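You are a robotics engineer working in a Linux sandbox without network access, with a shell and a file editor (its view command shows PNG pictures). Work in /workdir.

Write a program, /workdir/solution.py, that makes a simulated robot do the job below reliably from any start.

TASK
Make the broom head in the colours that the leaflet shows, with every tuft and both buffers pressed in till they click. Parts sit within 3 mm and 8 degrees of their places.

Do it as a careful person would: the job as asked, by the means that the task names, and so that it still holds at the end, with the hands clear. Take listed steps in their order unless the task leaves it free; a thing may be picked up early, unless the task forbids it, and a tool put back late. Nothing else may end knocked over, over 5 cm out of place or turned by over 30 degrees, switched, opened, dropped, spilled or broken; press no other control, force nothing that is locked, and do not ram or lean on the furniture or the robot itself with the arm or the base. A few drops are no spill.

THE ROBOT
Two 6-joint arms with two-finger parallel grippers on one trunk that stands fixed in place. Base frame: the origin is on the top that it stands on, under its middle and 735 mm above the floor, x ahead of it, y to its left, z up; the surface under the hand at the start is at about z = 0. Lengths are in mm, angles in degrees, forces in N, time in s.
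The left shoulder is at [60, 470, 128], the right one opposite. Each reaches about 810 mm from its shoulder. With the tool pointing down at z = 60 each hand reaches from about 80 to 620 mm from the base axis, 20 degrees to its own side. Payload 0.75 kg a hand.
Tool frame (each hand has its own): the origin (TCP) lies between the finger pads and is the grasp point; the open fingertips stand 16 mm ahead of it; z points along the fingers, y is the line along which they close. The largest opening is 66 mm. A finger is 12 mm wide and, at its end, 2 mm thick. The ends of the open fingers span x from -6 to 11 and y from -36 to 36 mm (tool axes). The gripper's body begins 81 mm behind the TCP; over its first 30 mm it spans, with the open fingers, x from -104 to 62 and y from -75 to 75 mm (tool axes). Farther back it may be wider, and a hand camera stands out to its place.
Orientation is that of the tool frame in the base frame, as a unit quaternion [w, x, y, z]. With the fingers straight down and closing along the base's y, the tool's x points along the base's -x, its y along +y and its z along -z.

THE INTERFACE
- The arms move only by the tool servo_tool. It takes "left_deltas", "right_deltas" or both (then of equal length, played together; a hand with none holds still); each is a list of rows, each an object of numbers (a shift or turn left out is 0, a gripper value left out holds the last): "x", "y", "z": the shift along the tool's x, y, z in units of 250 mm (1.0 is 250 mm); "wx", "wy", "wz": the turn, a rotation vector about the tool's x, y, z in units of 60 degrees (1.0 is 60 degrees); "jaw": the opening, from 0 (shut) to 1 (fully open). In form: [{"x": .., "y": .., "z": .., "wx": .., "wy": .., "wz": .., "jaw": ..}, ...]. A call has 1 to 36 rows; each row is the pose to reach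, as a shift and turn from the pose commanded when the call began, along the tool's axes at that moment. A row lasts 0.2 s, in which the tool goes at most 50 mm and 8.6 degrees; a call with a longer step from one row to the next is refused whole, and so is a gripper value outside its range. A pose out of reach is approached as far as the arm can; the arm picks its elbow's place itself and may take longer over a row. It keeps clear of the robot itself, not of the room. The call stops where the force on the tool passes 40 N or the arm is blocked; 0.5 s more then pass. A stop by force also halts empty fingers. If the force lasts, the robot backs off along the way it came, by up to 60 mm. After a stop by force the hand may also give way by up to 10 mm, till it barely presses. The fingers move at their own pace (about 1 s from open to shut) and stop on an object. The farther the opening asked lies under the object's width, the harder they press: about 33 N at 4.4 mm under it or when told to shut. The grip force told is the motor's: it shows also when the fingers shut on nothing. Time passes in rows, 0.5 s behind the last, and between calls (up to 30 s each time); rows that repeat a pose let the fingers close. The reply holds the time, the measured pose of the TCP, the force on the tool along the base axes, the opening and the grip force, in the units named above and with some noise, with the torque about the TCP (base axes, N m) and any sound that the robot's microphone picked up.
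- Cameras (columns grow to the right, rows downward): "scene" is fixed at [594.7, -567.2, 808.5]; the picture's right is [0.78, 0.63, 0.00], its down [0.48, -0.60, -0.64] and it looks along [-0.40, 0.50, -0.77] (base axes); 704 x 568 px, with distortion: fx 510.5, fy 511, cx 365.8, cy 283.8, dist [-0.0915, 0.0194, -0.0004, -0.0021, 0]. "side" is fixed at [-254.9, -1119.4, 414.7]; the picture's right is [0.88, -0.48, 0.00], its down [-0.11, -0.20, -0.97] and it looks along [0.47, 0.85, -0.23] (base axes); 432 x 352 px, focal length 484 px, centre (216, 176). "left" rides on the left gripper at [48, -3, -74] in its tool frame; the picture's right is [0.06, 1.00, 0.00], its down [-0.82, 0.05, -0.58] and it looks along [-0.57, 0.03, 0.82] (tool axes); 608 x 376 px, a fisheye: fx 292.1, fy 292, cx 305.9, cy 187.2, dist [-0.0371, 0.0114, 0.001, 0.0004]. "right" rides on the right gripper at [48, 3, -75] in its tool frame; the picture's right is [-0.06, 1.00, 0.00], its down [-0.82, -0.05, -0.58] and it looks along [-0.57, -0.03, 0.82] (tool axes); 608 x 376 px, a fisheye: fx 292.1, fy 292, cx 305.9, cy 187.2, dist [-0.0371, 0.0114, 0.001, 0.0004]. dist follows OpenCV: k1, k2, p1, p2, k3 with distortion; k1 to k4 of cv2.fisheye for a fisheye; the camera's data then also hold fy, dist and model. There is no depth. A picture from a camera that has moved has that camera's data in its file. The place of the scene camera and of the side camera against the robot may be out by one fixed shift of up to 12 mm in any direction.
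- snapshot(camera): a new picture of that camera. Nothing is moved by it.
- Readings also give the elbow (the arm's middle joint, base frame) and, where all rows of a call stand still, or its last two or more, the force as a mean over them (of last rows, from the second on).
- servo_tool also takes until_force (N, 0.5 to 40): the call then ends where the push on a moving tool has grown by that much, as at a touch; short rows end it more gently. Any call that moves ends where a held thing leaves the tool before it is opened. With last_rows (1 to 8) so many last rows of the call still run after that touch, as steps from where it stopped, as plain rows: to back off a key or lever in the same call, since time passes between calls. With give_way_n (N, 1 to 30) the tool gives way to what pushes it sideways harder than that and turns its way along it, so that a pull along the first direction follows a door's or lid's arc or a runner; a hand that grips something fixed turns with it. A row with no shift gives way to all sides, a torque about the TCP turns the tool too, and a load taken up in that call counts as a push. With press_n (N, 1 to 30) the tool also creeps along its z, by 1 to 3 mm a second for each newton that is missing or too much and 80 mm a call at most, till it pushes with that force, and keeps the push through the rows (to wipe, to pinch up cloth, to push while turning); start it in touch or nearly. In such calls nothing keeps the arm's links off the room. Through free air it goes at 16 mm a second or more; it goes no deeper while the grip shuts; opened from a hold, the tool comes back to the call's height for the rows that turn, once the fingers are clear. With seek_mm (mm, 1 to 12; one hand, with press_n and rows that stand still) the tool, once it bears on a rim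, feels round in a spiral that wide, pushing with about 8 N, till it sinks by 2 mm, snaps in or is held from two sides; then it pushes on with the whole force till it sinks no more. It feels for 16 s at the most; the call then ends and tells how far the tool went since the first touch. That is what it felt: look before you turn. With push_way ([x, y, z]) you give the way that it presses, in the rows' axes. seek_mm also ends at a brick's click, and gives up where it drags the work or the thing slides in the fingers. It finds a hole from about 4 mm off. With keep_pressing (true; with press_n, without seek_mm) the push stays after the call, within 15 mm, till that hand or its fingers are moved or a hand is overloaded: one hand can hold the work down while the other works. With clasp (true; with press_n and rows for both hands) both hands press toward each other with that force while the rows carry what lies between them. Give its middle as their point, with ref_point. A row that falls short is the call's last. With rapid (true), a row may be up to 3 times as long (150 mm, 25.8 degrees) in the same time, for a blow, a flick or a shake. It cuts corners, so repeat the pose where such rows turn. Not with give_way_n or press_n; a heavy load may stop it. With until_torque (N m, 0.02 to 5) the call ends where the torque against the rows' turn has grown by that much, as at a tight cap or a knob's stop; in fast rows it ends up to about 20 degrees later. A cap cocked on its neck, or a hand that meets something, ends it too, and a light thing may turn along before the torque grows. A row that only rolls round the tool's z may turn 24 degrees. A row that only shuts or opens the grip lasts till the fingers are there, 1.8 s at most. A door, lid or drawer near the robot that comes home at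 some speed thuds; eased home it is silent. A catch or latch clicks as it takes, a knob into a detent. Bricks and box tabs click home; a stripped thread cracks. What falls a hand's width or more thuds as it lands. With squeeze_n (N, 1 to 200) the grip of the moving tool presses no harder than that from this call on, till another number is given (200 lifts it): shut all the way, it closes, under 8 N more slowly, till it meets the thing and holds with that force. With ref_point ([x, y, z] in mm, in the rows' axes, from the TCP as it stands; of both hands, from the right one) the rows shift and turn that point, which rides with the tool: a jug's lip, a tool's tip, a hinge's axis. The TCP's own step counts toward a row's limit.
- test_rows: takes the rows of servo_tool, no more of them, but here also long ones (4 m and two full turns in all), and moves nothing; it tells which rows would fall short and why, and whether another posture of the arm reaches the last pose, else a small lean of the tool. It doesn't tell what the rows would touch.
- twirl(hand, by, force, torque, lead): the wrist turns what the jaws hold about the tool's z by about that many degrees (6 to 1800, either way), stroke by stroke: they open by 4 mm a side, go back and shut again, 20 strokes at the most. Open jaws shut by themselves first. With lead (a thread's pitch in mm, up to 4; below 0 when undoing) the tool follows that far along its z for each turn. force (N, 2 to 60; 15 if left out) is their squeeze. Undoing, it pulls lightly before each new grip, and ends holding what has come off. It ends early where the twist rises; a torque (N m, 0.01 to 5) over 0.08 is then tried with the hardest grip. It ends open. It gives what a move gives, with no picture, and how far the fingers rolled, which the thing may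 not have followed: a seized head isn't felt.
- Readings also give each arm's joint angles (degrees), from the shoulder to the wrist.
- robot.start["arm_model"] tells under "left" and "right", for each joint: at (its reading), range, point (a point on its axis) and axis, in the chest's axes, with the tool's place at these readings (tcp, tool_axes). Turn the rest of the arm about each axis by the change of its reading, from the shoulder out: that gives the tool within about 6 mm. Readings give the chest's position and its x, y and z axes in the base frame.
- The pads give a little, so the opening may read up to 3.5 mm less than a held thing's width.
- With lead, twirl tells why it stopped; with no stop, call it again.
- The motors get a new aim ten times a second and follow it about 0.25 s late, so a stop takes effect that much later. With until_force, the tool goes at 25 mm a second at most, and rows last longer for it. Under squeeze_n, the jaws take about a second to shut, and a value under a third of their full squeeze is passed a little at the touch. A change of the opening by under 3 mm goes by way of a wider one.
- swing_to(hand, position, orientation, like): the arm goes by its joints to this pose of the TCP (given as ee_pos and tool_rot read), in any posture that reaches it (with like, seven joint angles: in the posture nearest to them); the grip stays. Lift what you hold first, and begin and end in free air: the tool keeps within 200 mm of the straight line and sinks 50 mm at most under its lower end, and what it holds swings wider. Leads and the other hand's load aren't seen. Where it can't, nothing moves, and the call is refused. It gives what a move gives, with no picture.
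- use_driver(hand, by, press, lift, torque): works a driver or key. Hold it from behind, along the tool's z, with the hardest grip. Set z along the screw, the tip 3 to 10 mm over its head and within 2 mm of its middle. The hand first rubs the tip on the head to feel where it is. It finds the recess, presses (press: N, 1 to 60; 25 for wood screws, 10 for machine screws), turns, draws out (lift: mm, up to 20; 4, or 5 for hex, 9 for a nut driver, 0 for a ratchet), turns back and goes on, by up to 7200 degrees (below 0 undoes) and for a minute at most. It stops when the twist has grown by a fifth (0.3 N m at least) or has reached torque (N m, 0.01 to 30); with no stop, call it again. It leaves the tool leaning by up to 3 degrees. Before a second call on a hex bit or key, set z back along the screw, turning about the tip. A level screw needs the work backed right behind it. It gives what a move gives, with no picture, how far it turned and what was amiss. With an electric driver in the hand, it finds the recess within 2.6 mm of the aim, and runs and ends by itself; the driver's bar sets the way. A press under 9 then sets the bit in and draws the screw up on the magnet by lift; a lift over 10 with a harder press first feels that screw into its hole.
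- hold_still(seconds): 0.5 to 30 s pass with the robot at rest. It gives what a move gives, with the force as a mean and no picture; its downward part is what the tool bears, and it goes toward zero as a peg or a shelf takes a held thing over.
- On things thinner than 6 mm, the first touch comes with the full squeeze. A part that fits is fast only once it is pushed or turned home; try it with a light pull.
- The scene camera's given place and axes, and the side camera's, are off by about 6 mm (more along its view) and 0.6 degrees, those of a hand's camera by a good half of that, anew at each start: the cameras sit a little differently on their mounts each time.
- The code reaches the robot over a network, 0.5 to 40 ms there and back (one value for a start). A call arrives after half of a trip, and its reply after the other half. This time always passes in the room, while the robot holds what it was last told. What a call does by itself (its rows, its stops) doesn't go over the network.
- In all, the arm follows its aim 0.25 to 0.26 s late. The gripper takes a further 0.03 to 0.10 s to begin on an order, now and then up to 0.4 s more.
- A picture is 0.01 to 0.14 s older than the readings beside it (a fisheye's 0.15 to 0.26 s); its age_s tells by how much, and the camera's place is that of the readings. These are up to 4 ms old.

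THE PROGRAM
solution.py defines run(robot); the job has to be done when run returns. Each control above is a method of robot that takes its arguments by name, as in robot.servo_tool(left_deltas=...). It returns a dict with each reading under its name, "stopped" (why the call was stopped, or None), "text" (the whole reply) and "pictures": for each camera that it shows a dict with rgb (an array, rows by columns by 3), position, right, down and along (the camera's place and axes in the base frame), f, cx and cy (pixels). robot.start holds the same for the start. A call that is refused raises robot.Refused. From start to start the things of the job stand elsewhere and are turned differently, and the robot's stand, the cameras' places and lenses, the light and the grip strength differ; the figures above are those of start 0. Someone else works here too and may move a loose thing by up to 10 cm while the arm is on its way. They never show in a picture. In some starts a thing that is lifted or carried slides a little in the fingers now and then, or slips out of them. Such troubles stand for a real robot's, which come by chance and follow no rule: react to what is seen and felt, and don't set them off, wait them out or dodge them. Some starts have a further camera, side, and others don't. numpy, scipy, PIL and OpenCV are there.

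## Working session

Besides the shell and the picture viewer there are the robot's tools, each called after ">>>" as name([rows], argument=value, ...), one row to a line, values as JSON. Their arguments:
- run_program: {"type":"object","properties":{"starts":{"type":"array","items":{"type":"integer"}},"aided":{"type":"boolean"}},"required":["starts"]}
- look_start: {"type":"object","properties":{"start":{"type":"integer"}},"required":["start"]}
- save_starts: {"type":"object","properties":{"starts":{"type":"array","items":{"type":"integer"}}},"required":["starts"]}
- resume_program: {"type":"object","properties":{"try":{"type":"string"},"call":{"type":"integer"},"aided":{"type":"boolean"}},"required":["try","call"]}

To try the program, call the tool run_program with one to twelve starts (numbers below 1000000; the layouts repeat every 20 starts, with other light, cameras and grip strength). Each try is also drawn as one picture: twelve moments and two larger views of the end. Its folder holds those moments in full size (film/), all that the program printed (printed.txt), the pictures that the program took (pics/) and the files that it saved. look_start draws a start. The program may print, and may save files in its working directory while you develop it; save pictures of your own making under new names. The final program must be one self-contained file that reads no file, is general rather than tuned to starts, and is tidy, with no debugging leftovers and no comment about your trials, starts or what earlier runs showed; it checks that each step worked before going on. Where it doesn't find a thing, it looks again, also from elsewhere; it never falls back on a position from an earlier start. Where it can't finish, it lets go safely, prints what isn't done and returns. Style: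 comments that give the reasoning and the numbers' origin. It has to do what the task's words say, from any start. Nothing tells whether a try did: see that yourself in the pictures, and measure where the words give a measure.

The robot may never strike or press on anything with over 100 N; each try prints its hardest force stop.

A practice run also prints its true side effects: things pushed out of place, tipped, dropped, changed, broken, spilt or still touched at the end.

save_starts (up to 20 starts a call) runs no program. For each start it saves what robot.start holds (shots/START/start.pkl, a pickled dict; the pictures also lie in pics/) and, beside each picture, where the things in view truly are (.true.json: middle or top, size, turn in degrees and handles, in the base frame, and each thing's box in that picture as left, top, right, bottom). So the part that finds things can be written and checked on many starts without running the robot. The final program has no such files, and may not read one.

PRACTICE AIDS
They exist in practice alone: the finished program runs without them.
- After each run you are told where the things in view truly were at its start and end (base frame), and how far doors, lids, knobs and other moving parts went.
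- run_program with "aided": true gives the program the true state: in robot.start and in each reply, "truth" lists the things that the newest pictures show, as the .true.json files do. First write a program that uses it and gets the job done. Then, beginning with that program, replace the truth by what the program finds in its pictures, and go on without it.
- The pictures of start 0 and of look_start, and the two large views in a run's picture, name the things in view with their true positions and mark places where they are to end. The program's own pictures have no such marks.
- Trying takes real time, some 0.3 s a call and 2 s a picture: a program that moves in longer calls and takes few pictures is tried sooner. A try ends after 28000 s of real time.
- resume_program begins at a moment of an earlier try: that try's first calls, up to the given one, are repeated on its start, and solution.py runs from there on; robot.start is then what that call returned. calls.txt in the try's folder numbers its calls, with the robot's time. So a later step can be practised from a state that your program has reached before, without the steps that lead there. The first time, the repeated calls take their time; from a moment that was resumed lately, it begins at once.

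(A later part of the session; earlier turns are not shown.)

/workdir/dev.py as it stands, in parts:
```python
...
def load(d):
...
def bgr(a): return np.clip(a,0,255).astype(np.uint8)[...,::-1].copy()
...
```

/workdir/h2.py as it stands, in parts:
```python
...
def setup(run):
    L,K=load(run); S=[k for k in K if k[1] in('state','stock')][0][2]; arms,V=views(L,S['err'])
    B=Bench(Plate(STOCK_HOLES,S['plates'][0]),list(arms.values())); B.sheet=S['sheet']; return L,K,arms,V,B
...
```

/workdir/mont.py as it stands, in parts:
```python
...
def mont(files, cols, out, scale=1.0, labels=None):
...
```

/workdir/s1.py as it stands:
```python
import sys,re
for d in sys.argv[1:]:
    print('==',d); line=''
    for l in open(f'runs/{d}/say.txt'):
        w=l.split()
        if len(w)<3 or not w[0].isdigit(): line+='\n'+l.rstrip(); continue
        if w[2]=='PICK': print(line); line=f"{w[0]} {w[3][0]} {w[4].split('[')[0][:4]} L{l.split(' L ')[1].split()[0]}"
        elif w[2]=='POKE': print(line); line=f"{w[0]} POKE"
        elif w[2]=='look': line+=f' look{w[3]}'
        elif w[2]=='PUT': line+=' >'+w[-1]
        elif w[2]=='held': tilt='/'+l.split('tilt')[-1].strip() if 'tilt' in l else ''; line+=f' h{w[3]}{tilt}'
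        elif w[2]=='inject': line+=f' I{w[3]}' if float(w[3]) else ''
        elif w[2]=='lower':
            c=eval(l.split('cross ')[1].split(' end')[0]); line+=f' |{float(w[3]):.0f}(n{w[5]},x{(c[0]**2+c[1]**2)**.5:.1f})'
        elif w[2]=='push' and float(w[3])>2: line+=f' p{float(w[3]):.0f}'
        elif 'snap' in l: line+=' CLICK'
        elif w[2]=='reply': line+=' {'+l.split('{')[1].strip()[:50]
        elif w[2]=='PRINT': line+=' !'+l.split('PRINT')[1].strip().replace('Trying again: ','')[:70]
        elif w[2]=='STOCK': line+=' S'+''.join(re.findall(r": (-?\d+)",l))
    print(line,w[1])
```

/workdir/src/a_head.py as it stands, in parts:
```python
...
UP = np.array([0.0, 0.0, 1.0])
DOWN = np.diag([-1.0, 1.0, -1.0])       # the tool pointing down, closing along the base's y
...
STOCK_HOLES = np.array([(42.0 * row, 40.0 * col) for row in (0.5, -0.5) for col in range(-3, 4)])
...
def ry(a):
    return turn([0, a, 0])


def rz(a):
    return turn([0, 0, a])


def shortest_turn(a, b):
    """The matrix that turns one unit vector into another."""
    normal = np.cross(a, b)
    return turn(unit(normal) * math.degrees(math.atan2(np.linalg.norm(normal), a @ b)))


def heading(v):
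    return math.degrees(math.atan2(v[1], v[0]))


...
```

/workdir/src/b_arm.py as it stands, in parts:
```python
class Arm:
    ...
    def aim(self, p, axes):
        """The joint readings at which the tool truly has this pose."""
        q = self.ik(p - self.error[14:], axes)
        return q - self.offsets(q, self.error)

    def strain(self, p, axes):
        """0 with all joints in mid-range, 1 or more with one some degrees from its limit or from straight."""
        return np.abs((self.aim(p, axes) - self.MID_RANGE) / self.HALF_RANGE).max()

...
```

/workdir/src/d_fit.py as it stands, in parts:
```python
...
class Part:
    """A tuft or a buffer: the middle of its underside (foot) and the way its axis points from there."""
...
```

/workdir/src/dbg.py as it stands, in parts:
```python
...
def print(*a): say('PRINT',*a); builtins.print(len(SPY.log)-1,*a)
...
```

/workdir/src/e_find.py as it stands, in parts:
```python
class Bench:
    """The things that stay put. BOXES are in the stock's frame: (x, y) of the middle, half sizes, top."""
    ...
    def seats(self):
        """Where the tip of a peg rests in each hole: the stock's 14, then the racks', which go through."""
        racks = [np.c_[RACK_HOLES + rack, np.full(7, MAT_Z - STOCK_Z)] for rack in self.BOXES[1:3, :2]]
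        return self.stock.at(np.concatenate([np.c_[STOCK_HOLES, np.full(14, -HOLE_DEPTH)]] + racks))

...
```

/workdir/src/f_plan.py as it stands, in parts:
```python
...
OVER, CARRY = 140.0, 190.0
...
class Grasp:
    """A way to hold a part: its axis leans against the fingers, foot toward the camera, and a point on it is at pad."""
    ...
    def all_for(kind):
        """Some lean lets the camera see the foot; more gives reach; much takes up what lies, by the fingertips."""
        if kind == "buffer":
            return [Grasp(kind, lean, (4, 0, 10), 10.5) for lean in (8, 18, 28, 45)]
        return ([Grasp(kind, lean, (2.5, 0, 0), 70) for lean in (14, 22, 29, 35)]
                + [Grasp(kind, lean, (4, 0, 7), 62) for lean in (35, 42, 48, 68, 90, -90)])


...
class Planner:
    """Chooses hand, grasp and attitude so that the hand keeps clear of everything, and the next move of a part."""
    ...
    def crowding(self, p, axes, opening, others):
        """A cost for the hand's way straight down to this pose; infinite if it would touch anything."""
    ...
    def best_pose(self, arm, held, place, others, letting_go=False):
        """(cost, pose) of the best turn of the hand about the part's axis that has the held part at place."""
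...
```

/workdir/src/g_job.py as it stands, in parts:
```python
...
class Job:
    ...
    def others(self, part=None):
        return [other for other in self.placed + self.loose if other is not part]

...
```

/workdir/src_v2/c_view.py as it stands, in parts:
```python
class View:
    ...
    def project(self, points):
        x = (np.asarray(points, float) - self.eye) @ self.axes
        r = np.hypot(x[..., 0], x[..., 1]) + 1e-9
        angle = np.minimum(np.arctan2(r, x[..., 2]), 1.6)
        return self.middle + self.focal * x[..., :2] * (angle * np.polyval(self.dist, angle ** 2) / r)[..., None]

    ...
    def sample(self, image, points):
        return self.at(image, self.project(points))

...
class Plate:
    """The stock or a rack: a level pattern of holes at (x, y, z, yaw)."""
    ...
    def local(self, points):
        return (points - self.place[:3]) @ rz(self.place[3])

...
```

```bash
cd /workdir && python3 s1.py 018_start4 018_start7 018_start8 018_start15 | cut -c1-330 | grep -v "^[0-9]* [lr] [a-z]* L14 look[0-9.]* |[^|]*>seat h[^ ]* h[^ ]* \(CLICK \)\?|[-0-9]*([^)]*)\( p6\)\?\( CLICK\)\?\( p10\)\?\( p6\)\?$"; for s in 1 2 4 7 8; do echo == $s; grep "STOCK" runs/018_start$s/say.txt | cut -c1-200 | sed 's/{.cream.: \(.\), .golden.: \(.\), .dark.: \(.\), .buffer.: \(.\)}/\1\2\3\4/' | head -8; done
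```

```text
== 018_start4
 S0000
194 l crea L14 look0.93 |0(n3,x0.5) >seat !dev drop [189.7, -89.4, 190.0] !dropped S0000
316 r crea L68 look0.92 |1(n3,x0.6) >stand h0.48/88 h0.74/88 h0.59/81 h0.59/81 !the cream part is not properly in the hand >stand h0.73/81 h0.71/80 |1(n9,x1.8) S0000
429 r crea L68 look0.78 |0(n4,x0.7) >stand h0.57/87 h0.57/87 !the cream part is not properly in the hand >stand h0.62/87 h0.63/88 |-1(n6,x0.4) S0000
504 r crea L68 look0.8 |-0(n4,x0.9) >stand h0.58/91 h0.58/91 !the cream part is not properly in the hand >stand h0.62/91 h0.64/96 |0(n9,x0.6) S0000
582 r crea L68 look0.75 |0(n3,x0.3) >stand h0.55/92 h0.7/92 h0.73/91 |1(n7,x1.0)
611 r crea L48 look0.69
617 r crea L68 look0.74 |-0(n4,x0.8) >stand h0.54/91 h0.54/91 !the cream part is not properly in the hand >stand h0.59/91 h0.59/91 |70(n4,x1.6) S0000
687 r buff L8 look1.11 |0(n7,x0.5) >stand h1.0/0 |1(n6,x0.4) !no cream part is found that can be brought to a seat S0000 !no cream part is found that can be brought to a seat S0000 !no cream part is found that can be brought to a seat S0000 !no cream part is found that can be brought to a seat S0000 !no cream part is found that 
== 018_start7
 S0000
123 l crea L14 look0.94 |0(n3,x0.1) >seat !dev drop [300.9, 110.2, 190.0] !dropped S0000
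313 r crea L14 look0.93 |-1(n3,x0.2) >seat h1.11/1 h1.15/1 CLICK |0(n8,x1.3) !no cream part is found that can be brought to a seat S0000 !no cream part is found that can be brought to a seat S0000 !no cream part is found that can be brought to a seat S0000 !no cream part is found that can be brought to a seat S0000 !no cream par
== 018_start8
 S0000
309 r gold L14 look1.01 |0(n4,x0.2) >seat {'stopped': 'stopped in row 15 (right hand): the he !the right arm was stopped in row 15 (right hand): the held thing left  S0000
364 r gold L14 look0.91 |1(n7,x1.0) >seat h0.98/2 h0.98/1 |-0(n16,x0.5) p6 p10 p15 CLICK p20
407 r gold L14 look1.0 |1(n8,x0.9) >seat h1.13/3 h1.08/1 |1(n19,x0.9) p6 p10 p15 CLICK p20
454 r gold L22 look1.06 |-0(n10,x0.7) >seat h1.08/2 h1.04/1 |-0(n25,x0.7) p6 p10 CLICK p15
508 r dark L14 look1.03 |-1(n10,x0.3) >stand h0.97/2 h0.98/1 |0(n15,x1.1)
549 r dark L14 look0.79 |-0(n9,x0.4) >stand h1.03/3 h1.08/3 |-0(n17,x0.4) !no golden part is found that can be brought to a seat S0000 !no golden part is found that can be brought to a seat S0000 !no golden part is found that can be brought to a seat S0000 !no golden part is found that can be brought to a seat S0000 !no golden p
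== 018_start15
 S0000
153 l crea L14 look0.98 |0(n3,x0.5) >seat h0.87/0 h0.98/1 |14(n7,x0.2) h0.88/1 h0.97/1 CLICK |1(n11,x0.8)
199 l crea L14 look1.07 |1(n3,x0.2) >seat {'stopped': 'stopped in row 12 (left hand): the hel !the left arm was stopped in row 12 (left hand): the held thing left th S0000
362 l crea L-90 look0.98 |-0(n6,x1.2) >stand h1.08/85 h1.08/86 |1(n8,x0.8)
395 l crea L42 look0.86 |0(n7,x0.5) >stand h0.82/1 h0.8/2 |0(n12,x0.6)
538 r gold L14 look1.06 |0(n4,x0.7) >seat h1.1/2 h1.09/1 |7(n11,x1.2) p6 p10 p15 p20 CLICK p25
574 l gold L14 look1.01 |1(n7,x0.3) >seat {'heard': 'thud'} !dev drop [285.3, -41.8, 190.0] !dropped S0000
703 l dark L14 look0.91 |1(n5,x0.6) >seat {'heard': 'thud'} !dev drop [235.3, 160.6, 190.0] !dropped S0000
761 l dark L14 look0.82 |-0(n6,x0.5) >seat h1.02/1 h1.02/1 |-0(n12,x0.5) p6 p10 p15 CLICK p20
799 l dark L14 look0.88 |0(n6,x0.1) >seat h0.94/1 h0.89/2 |0(n14,x0.5) p6 p10 CLICK p15
872 r buff L8 look1.19 |-0(n4,x0.7) >seat h0.94/0 CLICK |1(n13,x1.1)
905 l buff L8 look1.17 |-3(n9,x0.4) >seat h1.0/1 CLICK |1(n14,x1.0) !Done: all tufts and both buffers clicked home. 1237s
== 1
123 161s STOCK 0000
179 246s STOCK 0000
449 591s STOCK 0100
492 648s STOCK 0000 golden[260.4, -8.5, 39.2][0.03, -0.78, 0.63]
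601 796s STOCK 0000 golden[256.8, -12.1, 43.9][-0.04, -1.0, 0.06]
645 863s STOCK 0100
688 928s STOCK 0000 golden[260.8, -17.1, 97.5][-0.01, -0.98, 0.19]
732 1001s STOCK 0100
== 2
123 160s STOCK 0000 golden[469.5, -304.3, 6.2][0.99, -0.01, 0.11] cream[329.1, 422.1, 3.4][-0.03, 0.8, 0.59]
361 495s STOCK 0000 golden[469.9, -304.6, 6.1][0.99, -0.0, 0.12] golden[236.4, -64.5, 35.0][-0.33, 0.36, 0.87]
569 781s STOCK 0000 golden[236.4, -64.3, 35.5][-0.31, 0.33, 0.89]
613 843s STOCK 0000 golden[236.1, -64.5, 35.8][-0.31, 0.35, 0.89]
657 901s STOCK 0000 golden[236.1, -64.5, 36.1][-0.31, 0.35, 0.89]
701 961s STOCK 0000 golden[236.1, -64.6, 36.4][-0.31, 0.35, 0.89]
745 1020s STOCK 0000 golden[236.1, -64.5, 36.3][-0.31, 0.35, 0.89]
789 1082s STOCK 0000 golden[236.2, -64.7, 35.7][-0.32, 0.36, 0.88]
== 4
123 158s STOCK 0000
249 326s STOCK 0000 cream[189.1, -87.9, 43.3][-0.08, -0.99, 0.07]
397 524s STOCK 0000 cream[171.2, -380.0, 18.7][-0.01, 1.0, 0.08]
504 660s STOCK 0000 cream[168.8, -386.6, 18.7][0.01, 1.0, 0.08]
582 754s STOCK 0000 cream[169.2, -386.6, 18.8][0.03, 1.0, 0.07]
687 891s STOCK 0000 cream[172.5, -301.2, 18.3][-0.02, -0.99, 0.11]
760 1006s STOCK 0000 cream[173.4, -301.2, 20.1][-0.04, -1.0, 0.05]
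804 1069s STOCK 0000 cream[173.2, -301.8, 18.3][-0.03, -0.99, 0.11]
== 7
123 159s STOCK 0000
179 244s STOCK 0000 cream[314.4, 112.6, 18.7][1.0, 0.03, 0.08]
385 511s STOCK 0000 cream[314.4, 112.6, 18.7][1.0, 0.03, 0.08]
429 572s STOCK 0000 cream[314.4, 112.6, 18.7][1.0, 0.03, 0.08]
473 631s STOCK 0000 cream[314.4, 112.6, 18.7][1.0, 0.03, 0.08]
517 691s STOCK 0000 cream[314.4, 112.6, 18.7][1.0, 0.03, 0.08]
561 748s STOCK 0000 cream[314.4, 112.6, 18.7][1.0, 0.03, 0.08]
605 808s STOCK 0000 cream[314.4, 112.6, 18.7][1.0, 0.03, 0.08]
== 8
123 157s STOCK 0000 dark[467.4, 344.3, 6.5][1.0, 0.01, 0.1]
364 468s STOCK 0000 dark[467.4, 344.3, 6.5][1.0, 0.01, 0.1] golden[271.2, -38.1, 19.9][0.02, -1.0, 0.07]
635 789s STOCK 0000 dark[467.4, 344.3, 6.5][1.0, 0.01, 0.1] golden[273.1, -38.1, 18.2][-0.01, -0.99, 0.11]
679 850s STOCK 0000 dark[467.4, 344.3, 6.5][1.0, 0.01, 0.1] golden[272.7, -38.3, 19.2][-0.0, -1.0, 0.07]
723 909s STOCK 0000 dark[467.4, 344.3, 6.5][1.0, 0.01, 0.1] golden[272.3, -38.3, 19.2][0.0, -1.0, 0.07]
767 968s STOCK 0000 dark[467.4, 344.3, 6.5][1.0, 0.01, 0.1] golden[272.3, -38.3, 19.2][0.0, -1.0, 0.07]
811 1028s STOCK 0000 dark[467.4, 344.3, 6.5][1.0, 0.01, 0.1] golden[272.7, -38.3, 19.2][-0.0, -1.0, 0.07]
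855 1087s STOCK 0000 dark[467.4, 344.3, 6.5][1.0, 0.01, 0.1] golden[272.7, -38.3, 19.2][-0.0, -1.0, 0.07]
```

```bash
cd /workdir && cat mont.py m14.py; python3 -c "
import cv2
from mont import mont
ims=[cv2.imread(f'runs/018_start{s}/film.png') for s in (1,)]
print(ims[0].shape)
import os
print(cv2.imread('runs/018_start1/film/'+sorted(os.listdir('runs/018_start1/film'))[-1]).shape)
"
```

```text
import sys, cv2, numpy as np
def mont(files, cols, out, scale=1.0, labels=None):
    ims=[cv2.imread(f) if isinstance(f,str) else f for f in files]
    ims=[cv2.resize(i,None,fx=scale,fy=scale,interpolation=cv2.INTER_CUBIC if scale>1 else cv2.INTER_AREA) for i in ims]
    h=max(i.shape[0] for i in ims); w=max(i.shape[1] for i in ims)
    rows=(len(ims)+cols-1)//cols
    M=np.zeros((rows*h,cols*w,3),np.uint8)
    for k,i in enumerate(ims):
        i=i.copy()
        if labels: cv2.putText(i,str(labels[k]),(4,16),0,0.55,(0,255,255),2)
        M[k//cols*h:k//cols*h+i.shape[0],k%cols*w:k%cols*w+i.shape[1]]=i
    cv2.imwrite(out,M)
if __name__=='__main__':
    mont(sys.argv[4:],int(sys.argv[2]),sys.argv[1],float(sys.argv[3]),[f.split('/')[-1][:-4] for f in sys.argv[4:]])
from m13 import *
ims=[]
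for run,tag,c in (('017_start17','r0',(419,-128,22)),('017_start12','r1',(329,72,22)),('017_start8','r0',(272,184,41)),('016_start16','738',(289,-167,33))):
    for name,views,B,placed,wanted,T in scenes(run):
        if name.endswith(tag):
            kind='dark' if '016' in run else 'cream'
            vs=views_of(views,Part(kind,np.array(c)-[0,0,10]),4); row=[];ev=[]
            for v in vs:
                u=v.project(c); M=np.array([[3,0,112-3*u[0]],[0,3,112-3*u[1]]]); s=np.linalg.norm(v.eye-c)/90; M=np.array([[s,0,112-s*u[0]],[0,s,112-s*u[1]]])*1.0; M[:,:2]*=1; 
                k=s*.75; M=np.array([[k,0,112-k*u[0]],[0,k,112-k*u[1]]])
                ims.append(cv2.warpAffine(bgr(255*(v.rgb/230)**.8),M,(225,225),flags=cv2.INTER_CUBIC)); ims.append(cv2.cvtColor(cv2.warpAffine(v.evidence[KINDS.index(kind)],M,(225,225)),cv2.COLOR_GRAY2BGR))
            print(name,[round(np.linalg.norm(v.eye-c)) for v in vs]); break
mont(ims,8,'v/a.png')
(1000, 1280, 3)
(400, 640, 3)
```

```bash
cd /workdir && cat > k1.py <<'E'
from h2 import *
# best views of a place in the last survey of a run
def crops(run,c,n=4,size=300,zoom=1.0,upto=10**9):
    L,K,arms,V,B=setup(run); ks=[i for i in V if i<=upto][-28:]; c=np.array(c,float)
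    vs=sorted([V[i] for i in ks if V[i].sample(V[i].clear,c[None])[0]>.9],key=lambda v:np.linalg.norm(v.eye-c))[:n]; ims=[]
    for v in vs:
        u=v.project(c); k=np.linalg.norm(v.eye-c)/130*zoom; M=np.array([[k,0,size/2-k*u[0]],[0,k,size/2-k*u[1]]])
        ims.append(cv2.warpAffine(bgr(255*(v.rgb/230)**.8),M,(size,size),flags=cv2.INTER_CUBIC))
    return ims+[np.zeros((size,size,3),np.uint8)]*(n-len(ims))
if __name__=='__main__':
    ims=[]
    for run,c in (('018_start1',(260,-53,105)),('018_start2',(220,-53,66)),('018_start4',(173,-337,22)),('018_start7',(357,111,22)),('018_start8',(270,-77,22)),('018_start17',(214,-28,46))):
        ims+=crops(run,c,2)
    mont(ims,4,'v/a.png')
E
python3 k1.py; grep -h "held thing" runs/01[0-9]*/say.txt | cut -c1-300; grep -l "held thing" runs/01[0-9]*/say.txt
```

```text
634 873s    reply servo_tool {'stopped': 'stopped in row 11 (right hand): the held thing left the tool; the commanded pose is now the measured one', 'heard': 'thud', 'stopped in row 11 (right hand)': 'the held thing left the tool; the commanded pose is now the measured one'}
634 873s PRINT Trying again: the right arm was stopped: stopped in row 11 (right hand): the held thing left the tool; the commanded pose is now the measured one.
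518 817s    reply servo_tool {'stopped': 'stopped in row 10 (left hand): the held thing left the tool; the commanded pose is now the measured one', 'heard': 'thud', 'stopped in row 10 (left hand)': 'the held thing left the tool; the commanded pose is now the measured one'}
518 817s PRINT Trying again: the left arm was stopped: stopped in row 10 (left hand): the held thing left the tool; the commanded pose is now the measured one.
209 282s    reply servo_tool {'stopped': 'stopped in row 12 (left hand): the held thing left the tool; the commanded pose is now the measured one', 'heard': 'thud', 'stopped in row 12 (left hand)': 'the held thing left the tool; the commanded pose is now the measured one'}
209 282s PRINT Trying again: the left arm was stopped in row 12 (left hand): the held thing left the tool; the commanded pose is now the measured one
321 418s    reply servo_tool {'stopped': 'stopped in row 15 (right hand): the held thing left the tool; the commanded pose is now the measured one', 'stopped in row 15 (right hand)': 'the held thing left the tool; the commanded pose is now the measured one'}
321 418s PRINT Trying again: the right arm was stopped in row 15 (right hand): the held thing left the tool; the commanded pose is now the measured one
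runs/010_start14/say.txt
runs/016_start3/say.txt
runs/018_start15/say.txt
runs/018_start8/say.txt
```

View /workdir/v/a.png

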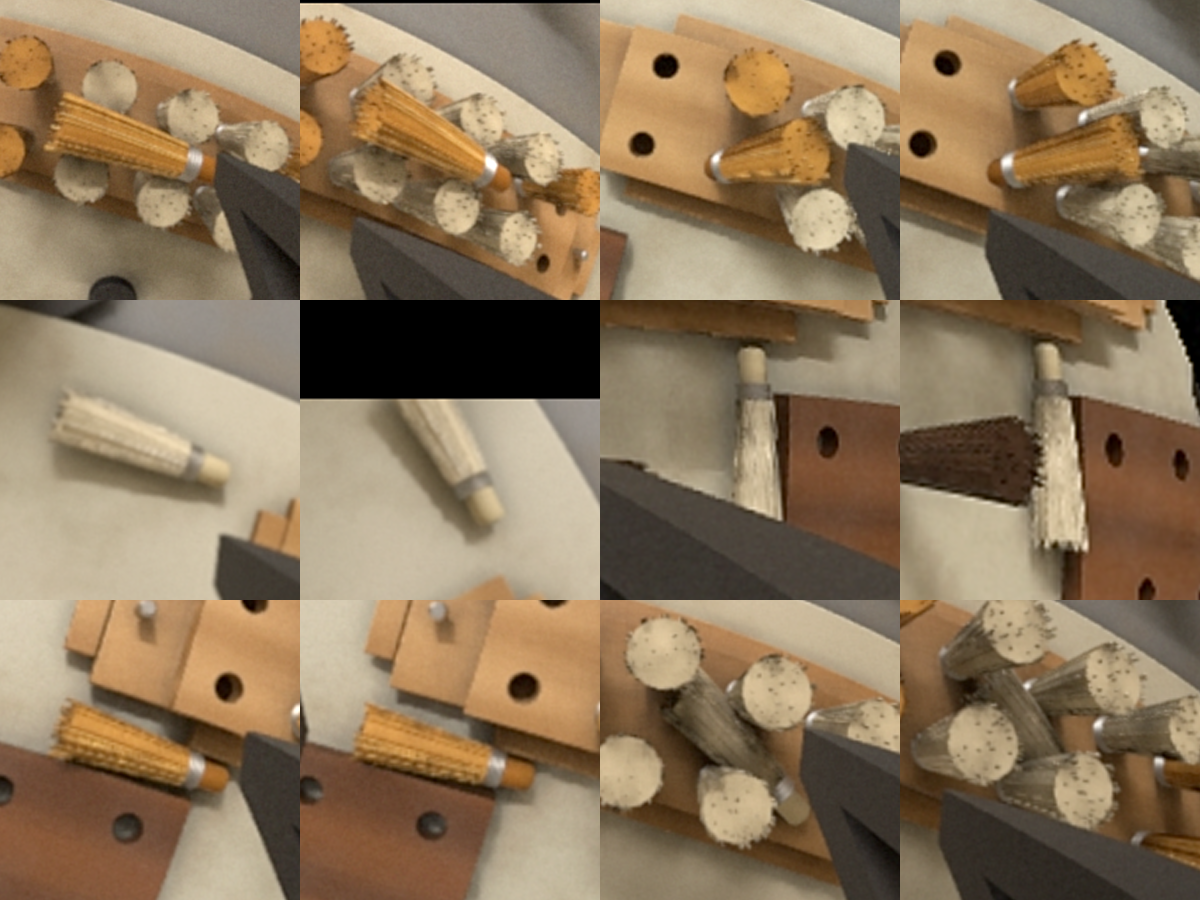

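```bash
cd /workdir && cat m13.py runm.sh; cat > k2.py <<'E'
from dev import *
import time
def job_at(run,call=10**9):
    L,K=pickle.load(open(f'/workdir/runs/{run}/log.pkl','rb'))
    S=[k for i,t,k in K if t in('state','stock') and i<=call][-1]
    class R: start=L[0][2]
    j=Job(R)
    for a,e in zip(j.arms,S['err']): a.error=e
    j.calibration.stock=Plate(STOCK_HOLES,S['plates'][0]); j.bench=Bench(j.calibration.stock,j.arms); j.bench.sheet=S['sheet']; j.planner=Planner(j.bench,j.arms)
    j.seats=[Part(*p) for p in S['seats']]; j.placed=[j.seats[i] for i in S['placed']]; j.loose=[Part(*p) for p in S['loose']]
    return j
if __name__=='__main__':
    j=job_at('018_start4'); p=[p for p in j.loose if not p.upright][0]; print(p.foot,p.axis,j.bench.stock.place, j.bench.stock.local(p.foot))
    arm=j.arms[1]
    for g in Grasp.all_for('cream')[4:]:
        place=p;held=g.held
        frame = rz(heading(place.axis)) @ ry(math.degrees(math.acos(min(1, place.axis[2]))))
        upright = shortest_turn(DOWN @ held.axis, UP) @ DOWN
        for roll in range(0,360,15):
            axes = frame @ rz(roll) @ upright; q=place.foot-axes@held.foot
            if axes[2,2]<-.3 and abs(axes[2,1])<.1: print(g.lean,roll,q,arm.aim(q,axes).round(),round(arm.strain(q,axes),2),round(arm.strain(np.r_[q[:2],OVER],axes),2),j.planner.crowding(q,axes,38.6,j.others(p)), j.planner.best_pose(arm,held,p,j.others(p))[0])
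E
python3 k2.py
```

```text
from h2 import *
import time,dev
def truth_at(L,a,b):
    T=[]
    for n,k,r in L[a:b]:
        for t in r.get('truth') or []:
            if not any(t['name']==u['name'] and math.dist(t['centre'],u['centre'])<6 for u in T): T.append(t)
    return T
def gauge_from(L,B,K):
    # rigid fit of the first stock-taking's upright parts to the truth
    i,_,S=[k for k in K if k[1]=='stock'][0]; T=truth_at(L,0,i+1); P=[];Q=[]
    for p in S['loose']:
        p=Part(*p); c=p.at(p.length/2); t=min([t for t in T if p.kind in t['name']],key=lambda t:math.dist(t['centre'],c))
        if p.axis[2]==1 and math.dist(t['centre'],c)<15: P.append(c);Q.append(t['centre'])
    P=np.array(P);G=np.array(Q)-P; g=G.mean(0)*[1,1,0]; m=P.mean(0); d=P-m; yaw=np.sum(d[:,0]*(G-g)[:,1]-d[:,1]*(G-g)[:,0])/np.sum(d[:,:2]**2)
    return lambda c: g+yaw*np.cross(UP,c-m)
def scenes(run):
    L,K,arms,V,B=setup(run); ga=gauge_from(L,B,K); S0=[k for k in K if k[1]=='stock'][0][2]
    def make(tag,a,b,S):
        for arm,col in zip(arms.values(),S['board']): arm.board_colour=col
        views=[B.interpret(V[i]) for i in V if a<i<=b]; seats=[Part(*p) for p in S['seats']]; placed=[seats[i] for i in S['placed']]
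        T=[dict(t,c=np.array(t['centre'])-ga(np.array(t['centre']))) for t in truth_at(L,a+1,b+1) if 'tuft' in t['name'] or 'buffer' in t['name']]
        T=[t for t in T if not any(math.dist(p.at(p.length/2),t['c'])<6 for p in placed)]
        wanted={k:sum(s.kind==k and s not in placed for s in seats) for k in KINDS}
        return f'{run}:{tag}',views,B,placed,wanted,T
    i0=[k for k in K if k[1]=='stock'][0][0]
    yield make('init',10,i0,S0)
    D=[k for k in K if k[1]=='dropped']
    if D:
        R=[k[0] for k in K if k[1]=='round']
        yield make('r0',D[0][0],R[1],D[0][2]); yield make('r1',R[1],R[3],D[0][2])
    else:
        last=0
        for n,(i,t,k) in enumerate(K):
            if t=='stock' and i>i0:
                a=max(j for j,t,_ in K[:n] if t in('look','held','lower')); yield make(f'{i}',a-2,i,k)
def report(name,views,B,placed,wanted,T,verbose=True):
    t0=time.time(); S=Search(views,B,placed); C=[]
    for f in ('upright','tilted'):
        def spy(kind,*a,g=getattr(S,f)):
            for q,p in g(kind,*a): C.append((q,S.fill(p),p)); yield q,p
        setattr(S,f,spy)
    P=S.parts(wanted,.5); used=set(); lines=[]; bad=0
    def near(p):
        c=p.at(p.length/2); d=[math.dist(c,t['c']) if p.kind in t['name'] else 999 for t in T]+[998]; k=int(np.argmin(d)); return k,d[k]
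    tilt=lambda p:round(math.degrees(math.acos(np.clip(p.axis[2],-1,1))))
    def ok(p):
        k,d=near(p); return d<9 and (abs(tilt(p)-T[k]['tilt'])<14 if p.is_tuft else min(abs(tilt(p)-T[k]['tilt']),abs(180-tilt(p)-T[k]['tilt']))<25)
    for p in P:
        k,d=near(p); q,f=next(((q,f) for q,f,x in C if x is p),(0,0))
        if not ok(p): bad+=1; lines.append(f'  FALSE {p.kind} q{q:.2f} f{f:.2f} mid{p.at(p.length/2).round()} tilt{tilt(p)} d{d:.0f}'+(f" ttilt{T[k]['tilt']}" if d<30 else ''))
        else:
            used.add(k)
            if (T[k]['tilt']>5 or q<.72) and verbose: lines.append(f"  ok {p.kind} q{q:.2f} f{f:.2f} d{d:.1f} tilt {tilt(p)}/{T[k]['tilt']} z{T[k]['c'][2]:.0f}")
    for k,t in enumerate(T):
        if k not in used:
            bad+=1; c=[(round(float(q),2),round(float(f),2),round(near(p)[1]),tilt(p)) for q,f,p in C if near(p)[0]==k and near(p)[1]<30]
            lines.append(f"  MISSED {t['name'][:6]} {t['c'].round()} tilt{t['tilt']} cands(q,f,d,tilt) {c}")
    fq=sorted([(round(float(q),2),p.kind[:4]) for q,f,p in C if near(p)[1]>20 and f>.2],reverse=True)[:3]
    print(name,len(views),'views',f'{time.time()-t0:.0f}s','true',len(T),'of',sum(wanted.values()),'bad',bad,'phantoms',fq); 
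    for l in lines: print(l)
    sys.stdout.flush()
if __name__=='__main__':
    for run in sys.argv[1:]:
        run,_,tag=run.partition(':')
        for sc in scenes(run):
            if sc[0].split(':')[1].startswith(tag): report(*sc)
(python3 m13.py 017_start{2,8,11} 016_start3 > /tmp/o1.txt 2>&1 &  python3 m13.py 017_start{17,5,12} 016_start16 > /tmp/o2.txt 2>&1; wait); cat /tmp/o1.txt /tmp/o2.txt
[ 173.31 -301.57   18.53] [-0.03 -1.    0.09] [210.41 -88.05  36.    -0.59] [ -34.9  -213.89  -17.47]
35 0 [ 170.95 -371.2    25.68] [-28. -89. 157.  55.  60.  23.] 0.99 0.81 inf inf
42 0 [ 170.96 -370.96   26.63] [-20. -98. 157.  53.  57.  35.] 0.99 0.78 inf inf
48 0 [ 170.97 -370.66   27.42] [ -12. -104.  157.   49.   54.   48.] 0.98 0.75 inf inf
68 0 [ 171.02 -369.12   29.76] [  21. -112.  152.   25.   45.   99.] 0.91 0.7 inf inf
90 0 [ 171.11 -366.61   31.54] [  47. -102.  143.   -1.   52.  142.] 0.86 0.85 inf inf
-90 180 [ 171.38 -358.65   30.81] [  49. -100.  142.   -1.   51.  -36.] 0.77 0.55 inf inf
```

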